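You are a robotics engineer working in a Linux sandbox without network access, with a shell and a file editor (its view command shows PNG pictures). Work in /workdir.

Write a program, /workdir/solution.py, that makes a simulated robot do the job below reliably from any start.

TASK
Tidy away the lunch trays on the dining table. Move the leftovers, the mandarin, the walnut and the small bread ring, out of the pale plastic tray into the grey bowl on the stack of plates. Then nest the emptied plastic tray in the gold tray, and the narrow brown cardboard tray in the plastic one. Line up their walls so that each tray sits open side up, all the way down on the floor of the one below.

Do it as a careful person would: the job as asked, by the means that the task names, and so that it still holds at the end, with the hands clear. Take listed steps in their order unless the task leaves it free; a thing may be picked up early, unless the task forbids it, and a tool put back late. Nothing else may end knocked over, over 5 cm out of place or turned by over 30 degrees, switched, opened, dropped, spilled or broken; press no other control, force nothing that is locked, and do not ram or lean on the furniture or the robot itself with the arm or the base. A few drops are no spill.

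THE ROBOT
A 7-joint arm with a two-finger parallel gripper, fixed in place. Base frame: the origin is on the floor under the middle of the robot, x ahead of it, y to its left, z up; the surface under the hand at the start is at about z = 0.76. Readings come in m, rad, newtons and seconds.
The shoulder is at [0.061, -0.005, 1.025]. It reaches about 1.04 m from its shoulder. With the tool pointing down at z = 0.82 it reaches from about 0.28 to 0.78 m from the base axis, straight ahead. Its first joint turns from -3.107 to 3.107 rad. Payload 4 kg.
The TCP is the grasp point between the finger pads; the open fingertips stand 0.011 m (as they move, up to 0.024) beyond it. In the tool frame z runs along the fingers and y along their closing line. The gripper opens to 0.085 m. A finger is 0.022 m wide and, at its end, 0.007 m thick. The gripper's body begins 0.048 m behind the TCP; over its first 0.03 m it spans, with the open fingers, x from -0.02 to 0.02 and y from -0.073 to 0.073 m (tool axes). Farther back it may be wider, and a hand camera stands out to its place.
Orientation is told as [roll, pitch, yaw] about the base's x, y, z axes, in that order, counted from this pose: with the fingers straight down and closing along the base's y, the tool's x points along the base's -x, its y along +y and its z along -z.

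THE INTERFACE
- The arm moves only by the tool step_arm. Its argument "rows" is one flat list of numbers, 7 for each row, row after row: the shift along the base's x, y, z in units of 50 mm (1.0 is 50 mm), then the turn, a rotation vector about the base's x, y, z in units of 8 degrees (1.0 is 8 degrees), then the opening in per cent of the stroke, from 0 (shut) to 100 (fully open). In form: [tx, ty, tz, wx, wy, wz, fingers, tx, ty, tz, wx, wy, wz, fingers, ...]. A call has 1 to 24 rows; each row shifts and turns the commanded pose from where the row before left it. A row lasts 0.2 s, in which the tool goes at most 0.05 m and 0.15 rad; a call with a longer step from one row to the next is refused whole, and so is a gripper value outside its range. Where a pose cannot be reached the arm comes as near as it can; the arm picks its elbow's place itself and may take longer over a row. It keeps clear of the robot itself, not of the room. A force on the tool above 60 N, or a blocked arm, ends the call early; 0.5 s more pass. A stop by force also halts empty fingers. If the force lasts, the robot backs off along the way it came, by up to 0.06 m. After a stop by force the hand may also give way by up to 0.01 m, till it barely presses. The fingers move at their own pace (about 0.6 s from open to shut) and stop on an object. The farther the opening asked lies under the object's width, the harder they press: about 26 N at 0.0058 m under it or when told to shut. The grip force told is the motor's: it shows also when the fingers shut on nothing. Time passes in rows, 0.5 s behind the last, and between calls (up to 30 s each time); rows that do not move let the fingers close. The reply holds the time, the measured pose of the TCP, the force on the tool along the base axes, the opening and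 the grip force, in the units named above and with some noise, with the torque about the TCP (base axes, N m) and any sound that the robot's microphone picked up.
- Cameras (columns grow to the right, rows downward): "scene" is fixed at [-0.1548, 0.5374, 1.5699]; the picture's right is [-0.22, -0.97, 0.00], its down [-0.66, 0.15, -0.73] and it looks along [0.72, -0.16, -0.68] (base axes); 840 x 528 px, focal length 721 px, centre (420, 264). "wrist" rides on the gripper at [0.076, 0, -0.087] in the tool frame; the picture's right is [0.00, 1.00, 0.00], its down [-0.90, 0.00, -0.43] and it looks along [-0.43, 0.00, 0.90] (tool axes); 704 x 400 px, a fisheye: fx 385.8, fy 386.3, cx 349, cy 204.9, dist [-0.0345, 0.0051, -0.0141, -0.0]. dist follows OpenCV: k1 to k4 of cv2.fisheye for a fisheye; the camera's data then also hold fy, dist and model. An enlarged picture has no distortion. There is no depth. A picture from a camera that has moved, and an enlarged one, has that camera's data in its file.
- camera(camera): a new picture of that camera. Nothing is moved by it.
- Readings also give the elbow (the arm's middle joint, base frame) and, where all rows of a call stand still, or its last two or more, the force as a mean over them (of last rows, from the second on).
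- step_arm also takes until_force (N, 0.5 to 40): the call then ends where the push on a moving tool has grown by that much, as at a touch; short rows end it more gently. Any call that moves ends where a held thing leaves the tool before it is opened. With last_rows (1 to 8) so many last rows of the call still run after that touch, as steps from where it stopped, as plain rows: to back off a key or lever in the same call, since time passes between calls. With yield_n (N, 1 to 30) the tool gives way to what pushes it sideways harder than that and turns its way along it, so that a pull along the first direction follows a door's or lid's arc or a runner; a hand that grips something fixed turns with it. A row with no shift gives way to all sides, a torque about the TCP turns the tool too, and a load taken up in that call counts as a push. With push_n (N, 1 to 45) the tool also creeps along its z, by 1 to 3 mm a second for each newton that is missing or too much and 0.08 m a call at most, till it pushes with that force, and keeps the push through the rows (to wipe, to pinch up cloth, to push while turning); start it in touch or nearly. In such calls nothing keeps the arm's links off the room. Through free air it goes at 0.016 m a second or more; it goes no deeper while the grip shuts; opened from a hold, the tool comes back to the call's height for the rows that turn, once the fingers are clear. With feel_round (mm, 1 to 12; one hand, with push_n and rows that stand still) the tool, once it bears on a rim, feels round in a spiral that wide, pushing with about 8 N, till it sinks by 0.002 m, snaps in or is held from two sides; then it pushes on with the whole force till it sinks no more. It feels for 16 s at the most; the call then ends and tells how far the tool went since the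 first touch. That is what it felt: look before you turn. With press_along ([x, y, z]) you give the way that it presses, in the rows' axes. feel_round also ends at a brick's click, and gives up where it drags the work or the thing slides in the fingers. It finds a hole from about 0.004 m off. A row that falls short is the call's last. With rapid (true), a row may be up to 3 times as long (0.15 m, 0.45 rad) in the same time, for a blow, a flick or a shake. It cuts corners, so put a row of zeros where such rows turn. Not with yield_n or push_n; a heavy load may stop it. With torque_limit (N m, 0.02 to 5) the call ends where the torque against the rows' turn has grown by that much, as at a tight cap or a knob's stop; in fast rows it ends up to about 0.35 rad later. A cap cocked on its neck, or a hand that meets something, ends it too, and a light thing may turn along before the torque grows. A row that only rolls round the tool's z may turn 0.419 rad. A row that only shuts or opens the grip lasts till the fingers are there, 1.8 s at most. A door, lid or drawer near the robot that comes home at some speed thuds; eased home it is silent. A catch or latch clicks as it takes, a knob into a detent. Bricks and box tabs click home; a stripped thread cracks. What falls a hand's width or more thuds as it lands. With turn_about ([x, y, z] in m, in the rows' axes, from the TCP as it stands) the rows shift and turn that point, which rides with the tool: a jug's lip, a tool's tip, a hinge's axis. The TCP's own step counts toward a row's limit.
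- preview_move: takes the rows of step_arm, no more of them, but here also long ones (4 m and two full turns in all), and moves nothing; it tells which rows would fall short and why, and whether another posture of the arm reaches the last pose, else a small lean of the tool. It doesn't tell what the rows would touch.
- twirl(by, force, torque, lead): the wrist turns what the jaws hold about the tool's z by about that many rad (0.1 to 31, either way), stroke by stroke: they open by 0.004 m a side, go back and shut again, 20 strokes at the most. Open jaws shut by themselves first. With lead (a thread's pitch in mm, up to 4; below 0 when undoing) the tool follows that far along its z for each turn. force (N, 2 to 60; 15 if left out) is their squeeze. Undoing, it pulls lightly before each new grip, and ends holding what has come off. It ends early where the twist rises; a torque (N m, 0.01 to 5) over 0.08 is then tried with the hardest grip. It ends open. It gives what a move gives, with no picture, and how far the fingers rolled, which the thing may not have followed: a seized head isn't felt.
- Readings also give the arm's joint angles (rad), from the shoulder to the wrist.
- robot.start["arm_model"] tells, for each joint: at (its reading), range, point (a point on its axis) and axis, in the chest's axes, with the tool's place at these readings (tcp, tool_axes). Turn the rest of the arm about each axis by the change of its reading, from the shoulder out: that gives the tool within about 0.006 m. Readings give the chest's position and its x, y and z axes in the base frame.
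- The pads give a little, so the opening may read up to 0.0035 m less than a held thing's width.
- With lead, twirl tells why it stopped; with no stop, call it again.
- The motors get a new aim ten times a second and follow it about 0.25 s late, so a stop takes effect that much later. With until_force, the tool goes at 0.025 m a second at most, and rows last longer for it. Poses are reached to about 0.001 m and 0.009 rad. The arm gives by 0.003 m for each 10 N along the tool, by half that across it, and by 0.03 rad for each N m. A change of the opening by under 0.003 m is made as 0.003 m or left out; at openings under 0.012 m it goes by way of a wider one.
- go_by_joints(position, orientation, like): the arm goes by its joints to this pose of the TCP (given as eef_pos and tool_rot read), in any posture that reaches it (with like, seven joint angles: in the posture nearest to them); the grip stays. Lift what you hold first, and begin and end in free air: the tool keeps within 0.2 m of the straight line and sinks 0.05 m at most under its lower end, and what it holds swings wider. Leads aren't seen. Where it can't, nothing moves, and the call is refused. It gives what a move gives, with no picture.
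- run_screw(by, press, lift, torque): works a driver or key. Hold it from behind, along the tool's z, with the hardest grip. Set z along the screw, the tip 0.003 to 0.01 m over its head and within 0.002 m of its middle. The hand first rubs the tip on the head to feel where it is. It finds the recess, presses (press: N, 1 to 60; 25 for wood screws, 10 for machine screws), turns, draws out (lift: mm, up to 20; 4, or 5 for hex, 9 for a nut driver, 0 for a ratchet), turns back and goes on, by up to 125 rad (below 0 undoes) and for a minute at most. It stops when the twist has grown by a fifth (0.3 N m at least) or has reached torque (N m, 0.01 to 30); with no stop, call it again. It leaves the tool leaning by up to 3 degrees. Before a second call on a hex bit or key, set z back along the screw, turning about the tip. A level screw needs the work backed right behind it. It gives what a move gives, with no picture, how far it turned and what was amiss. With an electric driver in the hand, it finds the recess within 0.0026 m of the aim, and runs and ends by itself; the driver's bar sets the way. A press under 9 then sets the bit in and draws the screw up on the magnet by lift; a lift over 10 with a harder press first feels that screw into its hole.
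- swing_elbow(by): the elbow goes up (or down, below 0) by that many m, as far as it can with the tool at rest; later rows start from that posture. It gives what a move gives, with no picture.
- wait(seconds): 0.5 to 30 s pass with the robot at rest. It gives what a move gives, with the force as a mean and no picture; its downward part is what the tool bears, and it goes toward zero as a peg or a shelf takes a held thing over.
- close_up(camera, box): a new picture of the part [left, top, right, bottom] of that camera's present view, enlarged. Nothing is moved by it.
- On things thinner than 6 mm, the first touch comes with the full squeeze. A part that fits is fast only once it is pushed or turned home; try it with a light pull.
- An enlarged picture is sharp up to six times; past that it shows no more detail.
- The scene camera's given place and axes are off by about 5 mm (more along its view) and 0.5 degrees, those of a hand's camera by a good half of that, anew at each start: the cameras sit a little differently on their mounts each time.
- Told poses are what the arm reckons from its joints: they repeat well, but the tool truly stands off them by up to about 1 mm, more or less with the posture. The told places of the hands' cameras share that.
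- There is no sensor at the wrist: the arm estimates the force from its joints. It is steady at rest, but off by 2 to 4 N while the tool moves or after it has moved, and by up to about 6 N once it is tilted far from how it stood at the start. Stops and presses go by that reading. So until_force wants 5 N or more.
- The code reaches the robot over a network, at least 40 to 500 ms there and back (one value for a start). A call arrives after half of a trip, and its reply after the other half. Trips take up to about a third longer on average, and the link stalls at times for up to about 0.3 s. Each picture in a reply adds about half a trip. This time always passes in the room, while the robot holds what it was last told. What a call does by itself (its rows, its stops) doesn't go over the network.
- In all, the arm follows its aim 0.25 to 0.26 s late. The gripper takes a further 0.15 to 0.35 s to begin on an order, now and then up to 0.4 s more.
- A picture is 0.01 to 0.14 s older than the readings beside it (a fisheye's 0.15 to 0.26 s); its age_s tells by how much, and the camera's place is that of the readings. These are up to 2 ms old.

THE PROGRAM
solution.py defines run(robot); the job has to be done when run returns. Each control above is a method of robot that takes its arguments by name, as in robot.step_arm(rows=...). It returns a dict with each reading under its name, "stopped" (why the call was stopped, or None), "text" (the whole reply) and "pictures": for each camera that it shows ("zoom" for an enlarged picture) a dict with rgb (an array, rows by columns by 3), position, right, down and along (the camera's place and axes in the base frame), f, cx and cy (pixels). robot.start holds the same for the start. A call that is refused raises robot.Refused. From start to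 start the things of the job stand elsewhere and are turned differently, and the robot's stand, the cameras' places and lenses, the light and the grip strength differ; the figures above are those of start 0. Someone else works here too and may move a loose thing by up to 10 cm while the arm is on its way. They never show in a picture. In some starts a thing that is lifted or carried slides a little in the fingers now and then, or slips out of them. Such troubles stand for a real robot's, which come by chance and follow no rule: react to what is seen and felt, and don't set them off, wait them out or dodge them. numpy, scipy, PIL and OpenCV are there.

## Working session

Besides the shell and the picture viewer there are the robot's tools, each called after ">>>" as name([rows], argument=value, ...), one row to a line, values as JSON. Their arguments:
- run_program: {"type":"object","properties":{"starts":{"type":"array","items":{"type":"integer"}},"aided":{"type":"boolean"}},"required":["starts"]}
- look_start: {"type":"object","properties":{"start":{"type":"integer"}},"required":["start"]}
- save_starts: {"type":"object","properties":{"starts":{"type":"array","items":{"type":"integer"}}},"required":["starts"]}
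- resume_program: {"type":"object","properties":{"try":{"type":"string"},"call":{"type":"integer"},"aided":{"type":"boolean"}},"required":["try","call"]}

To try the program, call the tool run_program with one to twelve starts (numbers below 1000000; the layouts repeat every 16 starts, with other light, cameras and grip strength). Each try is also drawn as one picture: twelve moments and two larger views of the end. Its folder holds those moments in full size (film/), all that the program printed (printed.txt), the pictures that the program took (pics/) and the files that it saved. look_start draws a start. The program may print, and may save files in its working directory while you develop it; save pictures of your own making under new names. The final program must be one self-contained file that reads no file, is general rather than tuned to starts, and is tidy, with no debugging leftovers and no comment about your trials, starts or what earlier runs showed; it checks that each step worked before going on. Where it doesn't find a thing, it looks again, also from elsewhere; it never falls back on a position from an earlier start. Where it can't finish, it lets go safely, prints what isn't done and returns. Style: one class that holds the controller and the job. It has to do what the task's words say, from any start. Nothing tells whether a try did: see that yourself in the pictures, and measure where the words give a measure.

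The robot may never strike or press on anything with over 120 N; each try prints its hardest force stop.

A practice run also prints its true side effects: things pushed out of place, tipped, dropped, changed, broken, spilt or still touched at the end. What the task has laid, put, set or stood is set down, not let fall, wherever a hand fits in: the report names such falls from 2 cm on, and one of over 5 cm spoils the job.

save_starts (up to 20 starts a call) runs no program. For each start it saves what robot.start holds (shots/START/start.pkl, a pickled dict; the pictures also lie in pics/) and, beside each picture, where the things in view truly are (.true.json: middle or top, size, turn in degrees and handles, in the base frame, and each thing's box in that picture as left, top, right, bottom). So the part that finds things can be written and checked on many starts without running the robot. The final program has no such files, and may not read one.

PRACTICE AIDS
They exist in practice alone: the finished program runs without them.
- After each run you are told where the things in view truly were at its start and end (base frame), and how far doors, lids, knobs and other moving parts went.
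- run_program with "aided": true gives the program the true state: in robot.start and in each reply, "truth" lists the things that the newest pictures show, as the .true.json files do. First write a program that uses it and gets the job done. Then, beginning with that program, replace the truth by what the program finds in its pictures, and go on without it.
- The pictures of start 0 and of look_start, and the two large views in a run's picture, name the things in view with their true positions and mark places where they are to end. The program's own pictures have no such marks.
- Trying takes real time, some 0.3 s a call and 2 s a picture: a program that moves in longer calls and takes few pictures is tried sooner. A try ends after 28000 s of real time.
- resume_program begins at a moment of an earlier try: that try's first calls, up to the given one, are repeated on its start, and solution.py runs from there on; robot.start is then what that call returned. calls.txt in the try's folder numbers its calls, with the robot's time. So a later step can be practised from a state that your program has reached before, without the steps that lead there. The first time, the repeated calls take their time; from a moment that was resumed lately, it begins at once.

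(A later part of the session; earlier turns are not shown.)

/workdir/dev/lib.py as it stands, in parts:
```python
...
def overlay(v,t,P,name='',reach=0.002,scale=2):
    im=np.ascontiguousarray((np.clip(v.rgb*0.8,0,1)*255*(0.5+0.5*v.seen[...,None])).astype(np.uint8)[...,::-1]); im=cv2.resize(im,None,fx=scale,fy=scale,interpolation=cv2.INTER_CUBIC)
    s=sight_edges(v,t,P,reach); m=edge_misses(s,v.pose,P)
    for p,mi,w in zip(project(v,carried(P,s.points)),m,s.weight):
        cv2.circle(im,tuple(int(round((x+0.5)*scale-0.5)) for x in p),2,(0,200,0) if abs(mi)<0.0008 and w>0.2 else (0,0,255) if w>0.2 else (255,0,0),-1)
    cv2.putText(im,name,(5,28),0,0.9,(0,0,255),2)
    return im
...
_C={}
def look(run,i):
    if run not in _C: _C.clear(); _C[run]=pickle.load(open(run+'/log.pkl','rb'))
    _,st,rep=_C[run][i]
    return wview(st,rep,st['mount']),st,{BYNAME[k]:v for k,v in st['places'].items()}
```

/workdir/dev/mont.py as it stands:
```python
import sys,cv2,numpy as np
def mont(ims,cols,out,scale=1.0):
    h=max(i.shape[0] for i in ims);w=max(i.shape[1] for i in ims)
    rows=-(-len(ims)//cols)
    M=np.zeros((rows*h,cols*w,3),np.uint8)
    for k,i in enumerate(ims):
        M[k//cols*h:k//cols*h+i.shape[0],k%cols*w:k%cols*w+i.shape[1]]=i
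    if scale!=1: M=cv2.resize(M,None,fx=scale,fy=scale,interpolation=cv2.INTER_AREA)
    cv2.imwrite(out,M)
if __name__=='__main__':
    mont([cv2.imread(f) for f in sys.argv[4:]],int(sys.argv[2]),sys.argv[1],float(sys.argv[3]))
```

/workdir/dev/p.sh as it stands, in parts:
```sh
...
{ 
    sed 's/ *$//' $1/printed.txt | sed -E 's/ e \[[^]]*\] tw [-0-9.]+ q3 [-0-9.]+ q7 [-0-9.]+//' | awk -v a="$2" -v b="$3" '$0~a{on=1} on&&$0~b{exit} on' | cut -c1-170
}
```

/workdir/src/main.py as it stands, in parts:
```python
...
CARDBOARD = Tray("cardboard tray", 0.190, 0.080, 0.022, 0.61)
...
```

View /workdir/dev/m1.png

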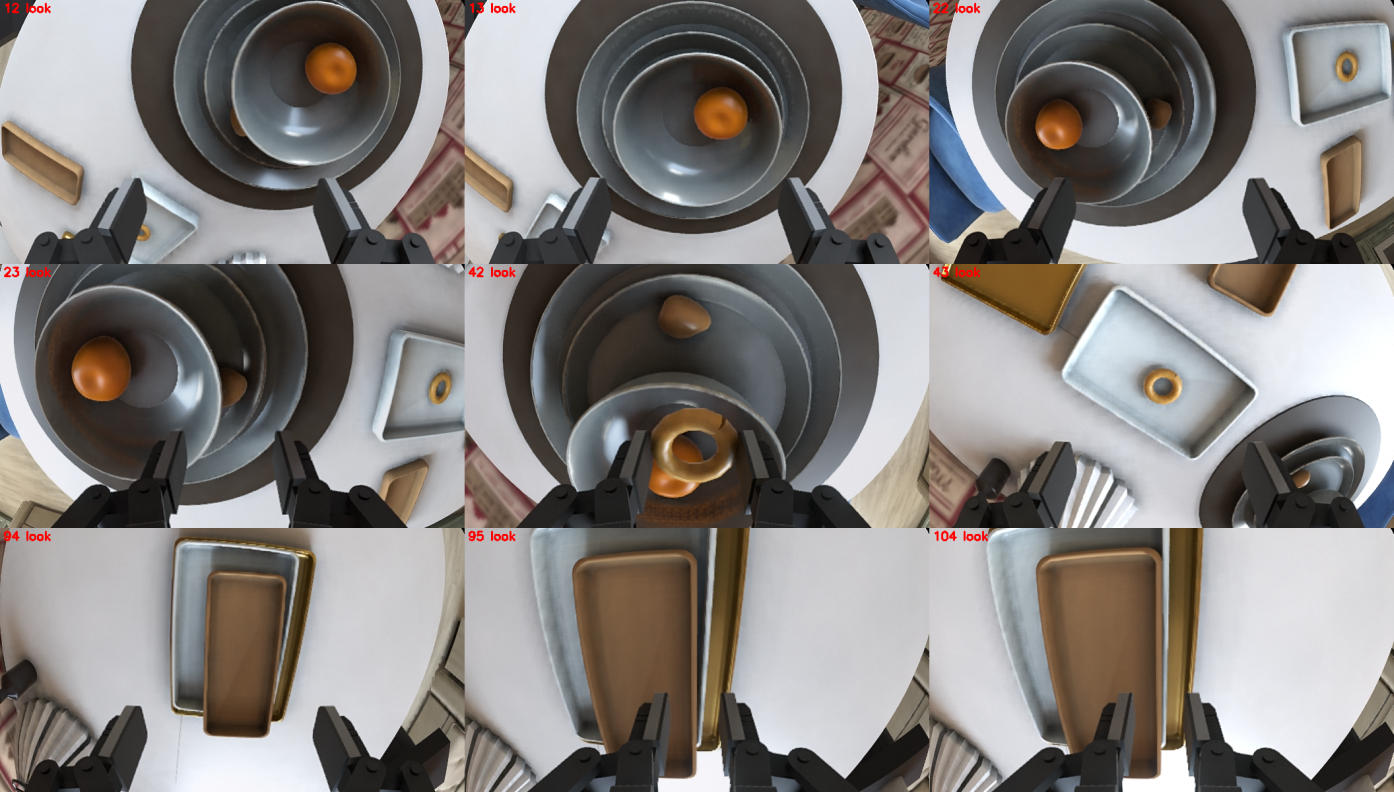

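View /workdir/dev/m.png

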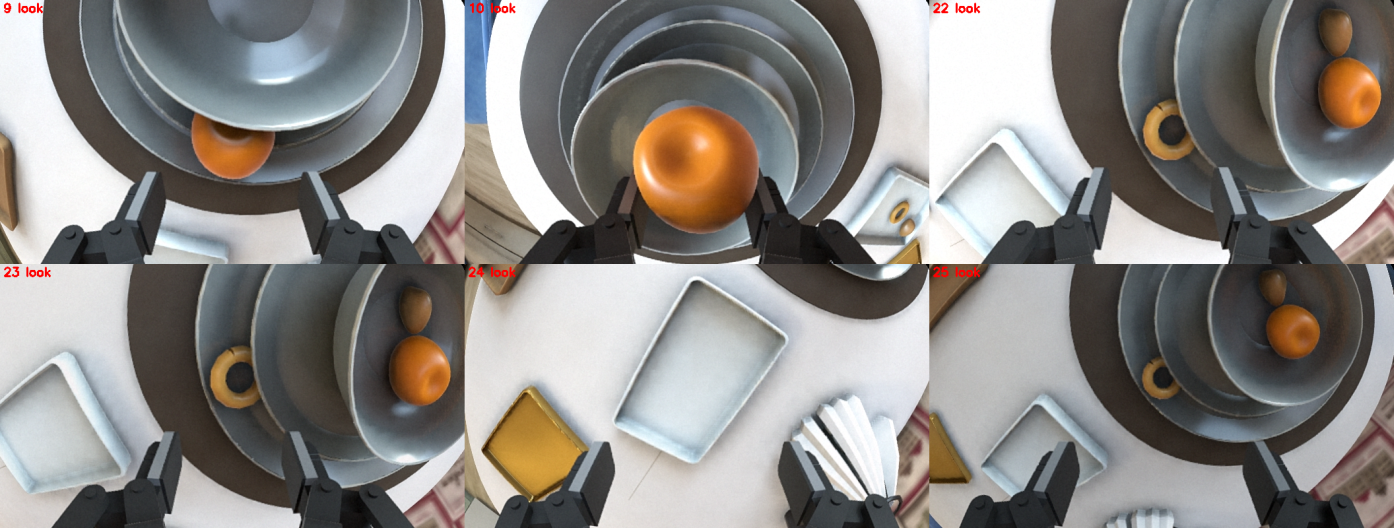

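```bash
cd /workdir; sed 's/ *$//' runs/019_start41/printed.txt | awk '/look 92/{on=1} /look 98/{exit} on' | sed -E 's/ tw [-0-9.]+ q3 [-0-9.]+ q7 [-0-9.]+//; s/stopped in row.*/STOP/' | cut -c1-170; cat > dev/t8.py <<'E'
exec(open('dev/lib.py').read())
run='runs/019_start41'; ims=[]
for i in (94,95,97,98):
    v,st,pl=look(run,i); tr=_C[run][i][2]['truth']; print([o for o in tr if o['name']=='egg tray'])
    P=look(run,i+1)[2][CARDBOARD] if i!=95 and i!=98 else pl[CARDBOARD]
    ims.append(overlay(v,CARDBOARD,P,scale=1))
mont(ims,2,'dev/m.png')
E
python3 dev/t8.py
```

```text
   look 92
   held [0.3910 0.2237 0.8263 h57.2 t0.2] err(-1.0 -0.3 0.3 |0.2) slid [-1.1  0.2 -0.7] [-0.2  0.1  0. ]
   mv t=643.2 n10 [0.5891 0.1637 0.8403 h-1.0 t0.1] e [-0.1 -0.8 -0.6] F [1.7, -1.0, 1.0] ask 0.0 gap 4.0/37.5
   FAULT drop cardboard tray at 10/18 [0.5653 0.2017 0.8284 h-1.3 t0.0]
   mv t=647.7 n8 [0.6846 0.1419 0.8423 h-39.2 t0.2] e [ 0.6 -0.7 -0.4] F [1.1, -0.4, 1.5] ask 0.0 gap 0.0/33.4 STOP
Starting this step again: the cardboard tray slipped out of the fingers.
   mv t=648.7 n2 [0.6852 0.1412 0.9200 h-39.2 t0.3] e [-0.1 -0.3  0. ] F [0.7, -0.4, 1.0] ask 0.0 gap 0.0/32.7
   mv t=651.0 n2 [0.7132 0.1700 0.9590 h-35.6 t0.0] e [ 0.  -0.7  0.2] F [1.4, -1.6, 1.1] ask 85.0 gap 84.9/1.5
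   look 93
   MOVED plastic tray [0.6930 0.1850 0.7890 h-39.0 t0.0] -> [0.6990 0.1850 0.7895 h-39.0 t0.0]
     fit plastic tray [0.6987 0.1845 0.7882 h-39.2 t0.0] 0.61 189
   measure plastic tray [0.6987 0.1845 0.7882 h-39.2 t0.0] err(-0.3 -0.5 -0.8 |-0.2)
   mv t=653.5 n1 [0.7112 0.1725 0.9600 h-33.7 t0.0] e [-0.3  1.1  0.1] F [1.0, -1.0, 0.5] ask 85.0 gap 84.9/0.0
   look 94
     fit cardboard tray [0.6729 0.1852 0.8022 h-37.2 t6.8] 0.97 86
   measure cardboard tray [0.6729 0.1852 0.8022 h-37.2 t6.8] err(0.9 -1.8 0.2 |-0.2)
   mv t=656.5 n4 [0.6690 0.1405 0.8640 h-37.2 t6.8] e [ 0.  -0.3  0.5] F [-0.3, -0.4, 1.4] ask 26.0 gap 25.7/0.0
   look 95
   confirm cardboard tray [0.6727 0.1855 0.8019 h-37.2 t6.8] err(0.7 -1.5 -0.1 |-0.2)
   mv t=657.9 n3 [0.6688 0.1407 0.8337 h-37.2 t6.8] e [ 0.4  0.4 -0.8] F [0.5, -0.7, 1.5] ask 26.0 gap 25.7/0.1
   mv t=660.5 n10 [0.6688 0.1407 0.8087 h-37.2 t6.8] e [-0.4 -0.3  0.3] F [1.5, 0.5, 2.3] ask 26.0 gap 25.7/0.1
   mv t=666.1 n1 [0.6684 0.1404 0.8090 h-37.6 t6.7] e [ 0.  -0.1  0.2] F [0.6, 0.1, 0.9] ask 0.0 gap 8.1/40.9
   mv t=667.5 n1 [0.6684 0.1403 0.8092 h-37.5 t6.7] e [ 0.9 -0.1 -0.1] F [0.6, 0.4, 0.9] ask 26.0 gap 26.0/0.1
Starting this step again: the fingers missed the wall of the cardboard tray.
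   mv t=668.9 n4 [0.6693 0.1402 0.9200 h-37.5 t6.7] e [-0.4 -0.4 -0.1] F [0.2, -0.1, 1.4] ask 26.0 gap 26.0/0.0
   mv t=670.5 n2 [0.7199 0.1712 0.9590 h-32.1 t0.0] e [0.  0.2 0.2] F [-1.6, -1.0, 0.5] ask 85.0 gap 85.3/0.1
   look 96
     fit plastic tray [0.7005 0.1884 0.7894 h-37.5 t0.0] 0.64 189
   measure plastic tray [0.7005 0.1884 0.7894 h-37.5 t0.0] err(-0.5 -1.6 0.4 |0.5)
   mv t=673.0 n1 [0.6944 0.1731 0.9600 h-29.8 t0.0] e [-0.5  1.  -0. ] F [0.6, -0.6, 1.4] ask 85.0 gap 85.3/0.2
   look 97
     fit cardboard tray [0.6736 0.1870 0.8026 h-37.2 t6.6] 0.88 80
   measure cardboard tray [0.6736 0.1870 0.8026 h-37.2 t6.6] err(1.6 -1.0 0.6 |0.8)
   mv t=675.6 n4 [0.6697 0.1423 0.8644 h-37.2 t6.6] e [ 0.4 -1.1 -0.7] F [-0.2, 0.3, 2.3] ask 26.0 gap 25.7/0.0
[{'name': 'egg tray', 'centre': [0.672, 0.187, 0.791], 'size': [0.19, 0.08, 0.022], 'yaw': 143.0, 'tilt': 7, 'foot_top_z': [0.768, 0.814]}]
[{'name': 'egg tray', 'centre': [0.672, 0.187, 0.791], 'size': [0.19, 0.08, 0.022], 'yaw': 143.0, 'tilt': 7, 'foot_top_z': [0.768, 0.814]}]
[{'name': 'egg tray', 'centre': [0.672, 0.188, 0.791], 'size': [0.19, 0.08, 0.022], 'yaw': 142.0, 'tilt': 7, 'foot_top_z': [0.768, 0.814]}]
[{'name': 'egg tray', 'centre': [0.672, 0.188, 0.791], 'size': [0.19, 0.08, 0.022], 'yaw': 142.0, 'tilt': 7, 'foot_top_z': [0.768, 0.814]}]
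```

View /workdir/dev/m.png

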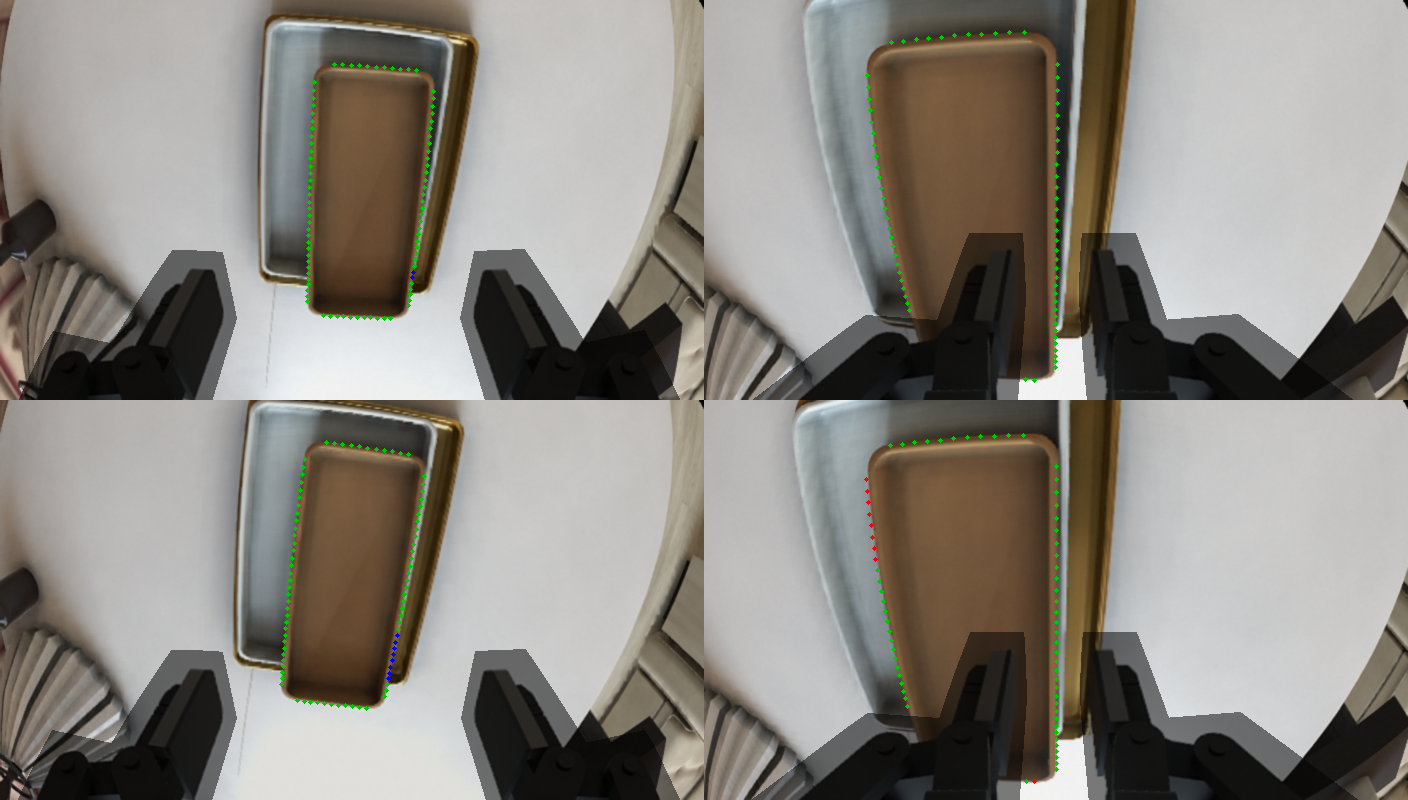

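```bash
cd /workdir && wc -l src/main.py && sed -n 1,420p src/main.py
```

```text
1070 src/main.py
"""Tidy the lunch trays: the leftovers into the bowl, then the three trays into one another.

Poses are 4 x 4 matrices in the base frame. The pose of a tray or of the bowl lies in the middle of
its rim, that of a leftover in its centre; x runs along the length and z up.
"""
from collections import namedtuple
from contextlib import suppress
from itertools import product
from types import SimpleNamespace

import cv2
import numpy as np
from scipy import ndimage
from scipy.optimize import least_squares
from scipy.spatial.transform import Rotation

# support: the share of its edges that a picture has to bear out.
Tray = namedtuple("Tray", "name length width height support")
# squeeze: how far under its width the jaws close. symmetry: how many equal grips there are in a full turn.
Leftover = namedtuple("Leftover", "name length width height squeeze symmetry")
Dish = namedtuple("Dish", "name radius rim_z")

TABLE_Z = 0.76
WALL = 0.004                # thickness of the trays' walls and floors
CORNER = 0.010              # radius of their corners
GOLD = Tray("gold tray", 0.220, 0.150, 0.020, 0.5)
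PLASTIC = Tray("plastic tray", 0.200, 0.125, 0.025, 0.45)
CARDBOARD = Tray("cardboard tray", 0.190, 0.080, 0.022, 0.61)
TRAYS = (GOLD, PLASTIC, CARDBOARD)
BELOW = {PLASTIC: GOLD, CARDBOARD: PLASTIC}

MANDARIN = Leftover("mandarin", 0.056, 0.056, 0.044, 0.0045, 36)
WALNUT = Leftover("walnut", 0.038, 0.031, 0.027, 0.0055, 2)
RING = Leftover("bread ring", 0.045, 0.045, 0.011, 0.0029, 6)
LEFTOVERS = (MANDARIN, WALNUT, RING)

BOWL = Dish("bowl", 0.078, TABLE_Z + 0.078)
BERTHS = {MANDARIN: (0.026, 0), WALNUT: (-0.018, 0.024), RING: (-0.021, -0.021)}    # side by side in the bowl
MAT_RADIUS = 0.199
# Cuts through the place setting, as (distance from the bowl's axis, height above the table).
BOWL_CUT = np.array([(0, 0.018), (0.036, 0.018), (0.047, 0.023), (0.057, 0.033), (0.068, 0.050), (0.078, 0.078)])
PLATES_CUT = np.array([(0.045, 0.014), (0.080, 0.017), (0.105, 0.029), (0.106, 0.014), (0.140, 0.025),
                       (0.141, 0.004), (MAT_RADIUS, 0.004), (MAT_RADIUS + 0.001, 0)])

STROKE = 0.085
DOWN = np.diag([1.0, -1.0, -1.0])           # tool axes with the fingers down and the camera towards +x
TOLD_ZERO = np.diag([-1.0, 1.0, -1.0])      # tool axes where the robot tells roll, pitch and yaw as zero
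MAX_TWIST = 2.7                             # of the wrist, from the camera facing away from the robot
RELEASE = 0.007                             # how far the jaws open to let a leftover go
TOUCH = 7.5                                 # the force that ends a careful move
CARRY_Z = TABLE_Z + 0.045                   # underside of a carried thing: low, so that a slip does little harm
CLEAR_Z = TABLE_Z + 0.16                    # the empty hand crosses the table above this
SWEEP_Z = TABLE_Z + 0.31                    # the empty hand is above even the tall ornaments
PINCH_FROM_END = 0.072                      # a tray pinched here has its end right under the hand camera
SPOT_SCORE = 0.35                           # the least score of a template that counts as a sighting
ATTEMPTS = 6


# ---------------------------------------------------------------------------------------- geometry

def wrap(angle):
    return (angle + np.pi) % (2 * np.pi) - np.pi


def turn(x=0.0, y=0.0, z=0.0):
    return Rotation.from_rotvec([x, y, z]).as_matrix()


def rotvec(rotation):
    return Rotation.from_matrix(rotation).as_rotvec()


def frame(position=(0, 0, 0), rotation=np.eye(3)):
    pose = np.eye(4)
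    pose[:3, :3], pose[:3, 3] = rotation, position
    return pose


def nudge(six):
    return frame(six[:3], turn(*six[3:]))


def raised(pose, height):
    return frame((0, 0, height)) @ pose


def carried(pose, points):
    return np.asarray(points) @ pose[:3, :3].T + pose[:3, 3]


def heading(pose):
    """The direction of the x axis about the vertical, for an upright or a downward frame."""
    up = np.sign(pose[2, 2])
    return np.arctan2(pose[1, 0] - up * pose[0, 1], pose[0, 0] + up * pose[1, 1])


def levelled(pose, height):
    return frame((*pose[:2, 3], height), turn(z=heading(pose)))


def distance(first, second):
    """The distance between two poses as seen from above."""
    return np.linalg.norm(first[:2, 3] - second[:2, 3])


def close(first, second, shift, angle):
    return (np.linalg.norm(first[:3, 3] - second[:3, 3]) < shift
            and np.linalg.norm(rotvec(first[:3, :3].T @ second[:3, :3])) < angle)


def along_sight(view, pose, height):
    """The pose moved along the view's line of sight to that height."""
    eye = view.pose[:3, 3]
    return frame(eye + (pose[:3, 3] - eye) * (height - eye[2]) / (pose[2, 3] - eye[2]), pose[:3, :3])


def grid(xs, ys, zs):
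    return np.array(list(product(xs, ys, zs)))


def outside_outline(tray, x, y):
    """How far points lie outside a tray's outline, in its own frame; negative inside."""
    dx, dy = np.abs(x) - tray.length / 2 + CORNER, np.abs(y) - tray.width / 2 + CORNER
    return np.hypot(np.maximum(dx, 0), np.maximum(dy, 0)) + np.minimum(np.maximum(dx, dy), 0) - CORNER


def body_points(thing):
    """The corners of a tray, or points all over a leftover, in its own frame."""
    if thing in TRAYS:
        return grid((-0.5, 0.5), (-0.5, 0.5), (-1, 0)) * (thing.length, thing.width, thing.height)
    azimuth, latitude, _ = grid(np.radians(range(0, 360, 20)), np.radians((-90, -65, -45, -25, 0, 45)), (0,)).T
    ball = np.c_[np.cos(azimuth) * np.cos(latitude), np.sin(azimuth) * np.cos(latitude), np.sin(latitude)]
    tube = thing.height / 2 if thing is RING else thing.width / 2
    core = np.c_[np.cos(azimuth), np.sin(azimuth), 0 * azimuth] * (thing.length / 2 - tube, thing.width / 2 - tube, 0)
    return core + ball * (tube, tube, thing.height / 2)


def tip_reach(opening):
    """How far the fingertips stand beyond the TCP: they swing forward as they close."""
    return np.sqrt(0.057 ** 2 - (opening / 2 - 0.006) ** 2) - 0.0327


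def hand_points(*openings):
    """Points on the underside of the fingers, the gripper's body and the camera, in the tool frame."""
    parts = [grid((-0.02, 0.02), (0.05, 0.073), (-0.048,)), grid((0.06, 0.1), (0, 0.04), (-0.06,))]
    for opening in openings:
        for outward, back in ((0, 0), (0.007, 0), (0.013, 0.018), (0.021, 0.036), (0.033, 0.048)):
            parts.append(grid(np.linspace(-0.011, 0.011, 5), (opening / 2 + outward,), (tip_reach(opening) - back,)))
    half = np.concatenate(parts)
    return np.r_[half, half * (1, -1, 1)]


def ground(places, points):
    """The height of the table, or of the highest known thing, at each point."""
    height = np.full(points.shape[:-1], TABLE_Z)
    for thing, pose in places.items():
        x, y = np.moveaxis((points[..., :2] - pose[:2, 3]) @ np.linalg.inv(pose[:2, :2]).T, -1, 0)
        if thing is BOWL:
            out = np.hypot(x, y)
            top = TABLE_Z + np.where(out < BOWL.radius + 0.004, np.interp(out, *BOWL_CUT.T), np.interp(out, *PLATES_CUT.T))
        elif thing in TRAYS:
            out, rim = outside_outline(thing, x, y), pose[2, 3] + pose[2, 0] * x + pose[2, 1] * y
            top = np.select([out > 0, out > -WALL], [0, rim], rim - thing.height + WALL)
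        else:
            within = np.maximum(1 - (2 * x / thing.length) ** 2 - (2 * y / thing.width) ** 2, 0)
            top = np.where(within > 0, pose[2, 3] + thing.height / 2 * np.sqrt(within), 0)
        height = np.maximum(height, top)
    return height


def overlap(places, points, margin):
    """How far the points have to rise to clear everything, with that margin to the sides."""
    angles = np.radians(range(0, 360, 60))
    around = points[:, None] + margin * np.c_[np.cos(angles), np.sin(angles), 0 * angles]
    return (ground(places, around) - around[..., 2]).max()


# ---------------------------------------------------------------------------------------- pictures

def make_view(picture, mount=np.eye(4)):
    """A picture with its colours scaled so that white is 1, its camera, and a mask of what is in sight."""
    rgb = picture["rgb"].astype(np.float32)
    colours = cv2.resize(rgb, None, fx=0.125, fy=0.125, interpolation=cv2.INTER_AREA).reshape(-1, 3) + 1
    cast = np.abs(np.log(colours[:, 0] / colours[:, 2]))
    greys = colours[cast <= max(0.4, cast.min())]
    lightness = greys.sum(1)
    white = np.median(greys[lightness >= np.percentile(lightness, 70)], axis=0)
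    axes = Rotation.from_matrix(np.array([picture["right"], picture["down"], picture["along"]]).T).as_matrix()
    return SimpleNamespace(rgb=cv2.GaussianBlur(rgb / white, (0, 0), 0.6), seen=np.ones(rgb.shape[:2], np.float32),
                           pose=frame(picture["position"], axes) @ mount, dist=picture.get("dist"),
                           focal=np.array([picture["f"], picture.get("fy", picture["f"])]),
                           centre=np.array([picture["cx"], picture["cy"]]) - 0.5)


def project(view, points):
    local = carried(np.linalg.inv(view.pose), points)
    if view.dist is None:
        return local[..., :2] / np.maximum(local[..., 2:], 1e-3) * view.focal + view.centre
    radius = np.maximum(np.hypot(local[..., 0], local[..., 1]), 1e-9)
    angle = np.minimum(np.arctan2(radius, local[..., 2]), 1.3)
    bent = angle * np.polyval([*view.dist[::-1], 1.0], angle ** 2)
    return local[..., :2] * (bent / radius)[..., None] * view.focal + view.centre


def altered(view, **changes):
    return SimpleNamespace(**{**vars(view), **changes})


def hide(view, pose, corners):
    """A copy of the view in which the convex body with these corners counts as unseen."""
    edges = corners[:, None, None] + np.linspace(0, 1, 9)[:, None] * (corners[None, :, None] - corners[:, None, None])
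    hull = cv2.convexHull(project(view, carried(pose, edges.reshape(-1, 3))).astype(np.int32))
    return altered(view, seen=cv2.fillConvexPoly(view.seen.copy(), hull, 0.0))


def hide_fingers(view, tool, opening):
    pad, tip = opening / 2, tip_reach(opening)
    finger = grid((-0.014, 0.014), (pad - 0.003, pad + 0.015), (tip + 0.002, tip - 0.06))
    links = np.r_[grid((-0.018, 0.018), (pad, pad + 0.032), (tip - 0.046,)), grid((-0.018, 0.018), (0, 0.07), (-0.07,))]
    for corners, side in product((finger, links), (-1, 1)):
        view = hide(view, tool, corners * (1, side, 1))
    return view


def sample(view, points):
    """The colours at a two-dimensional array of points, and where they are in sight."""
    pixels = project(view, points).astype(np.float32)
    rgb, seen = (cv2.remap(layer, pixels, None, cv2.INTER_LINEAR) for layer in (view.rgb, view.seen))
    return rgb, seen > 0.99


def ramp(value, low, high):
    """-1 at low, 1 at high."""
    return np.clip(2 * (value - low) / (high - low) - 1, -1, 1)


def top_view(view, centre, reach, cell):
    """The picture laid flat on the level plane through centre, as maps of lightness and hue."""
    steps = np.arange(-round(reach / cell), round(reach / cell) + 1) * cell
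    points = np.stack([*np.meshgrid(steps, steps), np.zeros((len(steps),) * 2)], -1) + centre
    rgb, seen = sample(view, points)
    red, green, blue = np.moveaxis(np.log(rgb + 0.06), -1, 0)
    return SimpleNamespace(points=points, cell=cell, seen=seen, light=(red + green + blue) / 3, warm=red - blue,
                           red=red - green, yellow=2 * green - red - blue)


def ridges(top, width):
    """How much lighter each place is than its surroundings."""
    seen = top.seen.astype(np.float32)
    around = [cv2.GaussianBlur(layer, (0, 0), width / top.cell) for layer in (top.light * seen, seen)]
    return top.light - around[0] / np.maximum(around[1], 1e-3)


def match(top, layers, outline, size, angles=(0.0,), allowed=True):
    """The pose at which a template scores best, or None if it scores too little. Each layer is
    (map, weight, band): the map's mean is taken where outline(x, y) lies within the band."""
    steps = np.arange(-round(size / top.cell), round(size / top.cell) + 1) * top.cell
    x, y = np.meshgrid(steps, steps)
    best, pose = SPOT_SCORE, None
    for angle in angles:
        out = outline(x * np.cos(angle) + y * np.sin(angle), y * np.cos(angle) - x * np.sin(angle))
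        score = 0
        for values, weight, (low, high) in layers:
            band = ((out >= low) & (out <= high)).astype(np.float32)
            score = score + cv2.filter2D((values * top.seen).astype(np.float32), -1, weight * band / band.sum(),
                                         borderType=cv2.BORDER_CONSTANT)
        score = np.where(allowed, score, -1.0)
        peak = np.unravel_index(score.argmax(), score.shape)
        if score[peak] > best:
            best, pose = score[peak], frame(top.points[peak], turn(z=angle))
    return pose


# ---------------------------------------------------------------------------------------- the bowl

def spot_mat(view, centre, reach):
    """The rough pose of the bowl, from the dark round mat that its plates stand on, or None."""
    top = top_view(view, (*centre[:2], TABLE_Z + 0.004), reach + MAT_RADIUS, 0.005)
    dark, plain = ramp(top.light, -0.4, -0.8), ramp(np.abs(top.warm), 0.6, 0.4)
    layers = [(np.minimum(dark, plain), 0.6, (-0.04, -0.005)), (np.minimum(-dark, plain), 0.4, (0.005, 0.03))]
    pose = match(top, layers, lambda x, y: np.hypot(x, y) - MAT_RADIUS, MAT_RADIUS + 0.03)
    return None if pose is None else levelled(pose, BOWL.rim_z)


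def spot_bowl(view, centre, reach):
    """The pose of the bowl, from the light line of its rim, or None."""
    top = top_view(view, (*centre[:2], BOWL.rim_z), reach + BOWL.radius + 0.01, 0.001)
    rim = ramp(ndimage.maximum_filter(ridges(top, 0.002), 3), 0.0, 0.2)
    layers = [(rim, 0.5, (-0.001, 0.001)), (rim, -0.5, (-0.012, -0.005))]
    return match(top, layers, lambda x, y: np.hypot(x, y) - BOWL.radius, BOWL.radius + 0.002,
                 allowed=np.linalg.norm(top.points[..., :2] - centre[:2], axis=-1) <= reach)


# ---------------------------------------------------------------------------------------- the leftovers

def leftover_colour(top, item):
    """How well each place has the leftover's colour, from -1 to 1."""
    tests = {MANDARIN: [(top.warm, 0.6, 0.9), (top.red, 0.34, 0.46)],
             WALNUT: [(top.warm, 0.20, 0.45), (top.red, 0.10, 0.20), (top.red, 0.52, 0.40), (top.yellow, 0.28, 0.16)],
             RING: [(top.warm, 0.30, 0.60), (top.red, 0.52, 0.40), (top.yellow, 0.06, 0.18), (top.yellow, 0.60, 0.45)]}
    return np.min([ramp(*test) for test in tests[item]], axis=0)


def spot_leftover(view, item, centre, reach):
    """The pose of a leftover that lies at about the height of centre, or None."""
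    radius = (item.length + item.width) / 4
    top = top_view(view, centre, reach + radius + 0.012, 0.002)
    colour = leftover_colour(top, item)
    spill = np.maximum(colour, 0)
    layers = [(colour, 1.0, (-0.009 if item is RING else -radius, -0.003)), (spill, -1.0, (0.005, 0.012))]
    if item is RING:
        layers.append((spill, -1.0, (-radius, 0.005 - radius)))
    allowed = np.linalg.norm(top.points - centre, axis=-1) <= reach
    for _ in range(10):
        rough = match(top, layers, lambda x, y: np.hypot(x, y) - radius, radius + 0.012, allowed=allowed)
        if rough is None:
            break
        pose = outline_leftover(view, item, rough)
        if pose is not None:
            return pose
        allowed &= np.linalg.norm(top.points - rough[:3, 3], axis=-1) > radius
    return None


def outline_leftover(view, item, pose):
    """The pose from the leftover's outline, with y the way in which it is narrowest; None where no outline
    of its size is seen."""
    radius = (item.length + item.width) / 4
    flattening = np.array([1, 1, item.height / 2 / radius])
    angles = np.radians(range(0, 360, 5))
    waves = np.array([np.ones_like(angles), *(wave(k * angles) for k in (1, 2, 3) for wave in (np.cos, np.sin))]).T
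    spokes = waves[:, 1:3]
    stiffness = np.array([0.1, 0.1, 0.1, 1, 1, 2, 2] if item is WALNUT else [0.1, 0.1, 0.1, 6, 6, 9, 9])
    radii = np.arange(0.6 * radius, radius + 0.012, 0.00025)
    for _ in range(3):
        centre = pose[:3, 3]
        facing = Rotation.align_vectors([(view.pose[:3, 3] - centre) / flattening], [(0, 0, 1)])[0].as_matrix()
        axes = facing.T[:2] * flattening
        rgb, seen = sample(view, centre + radii[:, None] * (spokes @ axes)[:, None])
        fall = -ndimage.gaussian_filter1d(np.log((rgb[..., 0] + 0.06) / (rgb[..., 2] + 0.06)), 3.0, order=1)
        fall *= ndimage.minimum_filter1d(seen, 17)
        found, weights = radii[fall.argmax(1)], np.clip(fall.max(1) / 0.025, 0, 1) ** 2
        shape = least_squares(lambda c: np.r_[weights * (radius + waves @ c - found), stiffness * c], np.zeros(7),
                              loss="soft_l1", f_scale=0.001).x
        pose = along_sight(view, frame(centre + shape[1:3] @ axes), centre[2])
    outline = radius + waves @ shape
    borne_out = (np.abs(outline - found) < 0.0015) & (weights > 0.5)
    if borne_out.mean() < 0.5 or abs(shape[0]) > 0.25 * radius:
        return None
    widths = np.ptp((outline[:, None] * spokes) @ spokes.T, axis=0)
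    return pose @ frame(rotation=turn(z=angles[widths.argmin()] - np.pi / 2))


# ---------------------------------------------------------------------------------------- the trays

def spot_tray(view, tray, centre, reach):
    """The rough pose of a tray whose rim lies at the height of centre, or None."""
    sunk = 0.0 if tray is PLASTIC else tray.height / 2
    size = np.hypot(tray.length, tray.width) / 2 + 0.02
    top = top_view(view, np.subtract(centre, (0, 0, sunk)), reach + size, 0.002 if reach < 0.3 else 0.003)
    pale = np.minimum(ramp(top.warm, 0.40, 0.20), ramp(top.light, -1.1, -0.7))
    if tray is PLASTIC:
        rim = ramp(ridges(top, 0.005), -0.07, 0.07)
        layers = [(rim, 0.45, (-WALL, 0)), (rim, -0.25, (-0.012, -0.007)), (pale, 0.3, (-0.05, 0))]
    else:
        hue = ramp(top.yellow, 0.1, 0.3) if tray is GOLD else ramp(top.yellow, 0.4, 0.2)
        layers = [(np.minimum(ramp(top.warm, 0.3, 0.5), hue), 0.6, (-0.009, -0.001)), (pale, 0.4, (0.007, 0.018))]
    pose = match(top, layers, lambda x, y: outside_outline(tray, x, y), size, np.radians(range(-90, 90, 3)))
    return None if pose is None else raised(pose, sunk)


def rim_edges(view, tray, pose, reach):
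    """Points on the edges of a tray that the view shows, their outward normals, and how strongly the
    picture answers at each offset along the normal (1 is a clear edge)."""
    eye = carried(np.linalg.inv(pose), view.pose[:3, 3])
    half = np.array([tray.length, tray.width]) / 2
    edges = []
    for axis, side in product((0, 1), (-1, 1)):
        normal, along = side * np.eye(3)[axis], np.eye(3)[1 - axis]
        lines = [(0.0003, -0.0003 if eye @ normal < half[axis] else WALL - tray.height, 1)]
        if tray is PLASTIC:
            lines.append((WALL - 0.0003, -0.0003, -1))
        stretch = half[1 - axis] - CORNER - 0.003
        for (inset, height, falling), place in product(lines, np.linspace(-stretch, stretch, round(stretch / 0.0025))):
            edges.append([*(normal * (half[axis] - inset) + along * place + (0, 0, height)), *normal, *along, falling])
    points, normals, alongs, falling = np.split(np.array(edges), (3, 6, 9), axis=1)
    offsets = np.arange(-reach - 0.002, reach + 0.00201, 0.00025)
    across = points[:, None] + offsets[:, None] * normals[:, None]
    rgb, seen = zip(*(sample(view, carried(pose, across + shift * alongs[:, None]))
                      for shift in np.linspace(-0.002, 0.002, 5)))
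    red, _, blue = np.moveaxis(np.mean(rgb, 0), -1, 0)
    seen = ndimage.minimum_filter1d(np.all(seen, 0), 13)
    value = np.log(np.maximum(blue, 0.3)) / 0.05 if tray is PLASTIC else (red - blue) / 0.08
    answer = -7.0 * falling * ndimage.gaussian_filter1d(value, 2.0, order=1) * seen
    shown = seen[:, len(offsets) // 2]
    return points[shown], normals[shown], offsets[8:-8], answer[shown, 8:-8]


def slide_onto_edges(view, tray, pose):
    """The pose shifted and turned a little in its own plane to where most edges answer."""
    points, normals, offsets, answer = rim_edges(view, tray, pose, 0.020)
    answer = ndimage.gaussian_filter1d(np.tanh(np.maximum(answer, 0) / 2), 2.0)
    shifts = np.arange(-0.012, 0.0121, 0.001)
    moves = grid(shifts, shifts, np.radians(np.arange(-5, 5.1, 0.5)))
    levers = np.c_[normals[:, :2], np.cross(points, normals)[:, 2]]
    columns = np.clip(np.round((moves @ levers.T - offsets[0]) / 0.00025).astype(int), 0, len(offsets) - 1)
    x, y, angle = moves[answer[np.arange(len(points)), columns].sum(1).argmax()]
    return pose @ frame((x, y, 0), turn(z=angle))


def sight_edges(view, tray, pose, reach):
    """The strongest answer near each edge point, as a ray in the camera's frame."""
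    points, normals, offsets, answer = rim_edges(view, tray, pose, reach)
    peak = answer.argmax(1)
    strength = answer.max(1) * ((peak > 0) & (peak < len(offsets) - 1))
    rays = carried(np.linalg.inv(view.pose) @ pose, points + offsets[peak, None] * normals)
    return SimpleNamespace(points=points, normals=normals, rays=rays, weight=np.clip(strength - 0.5, 0, 1))


def edge_misses(sights, camera, pose):
```

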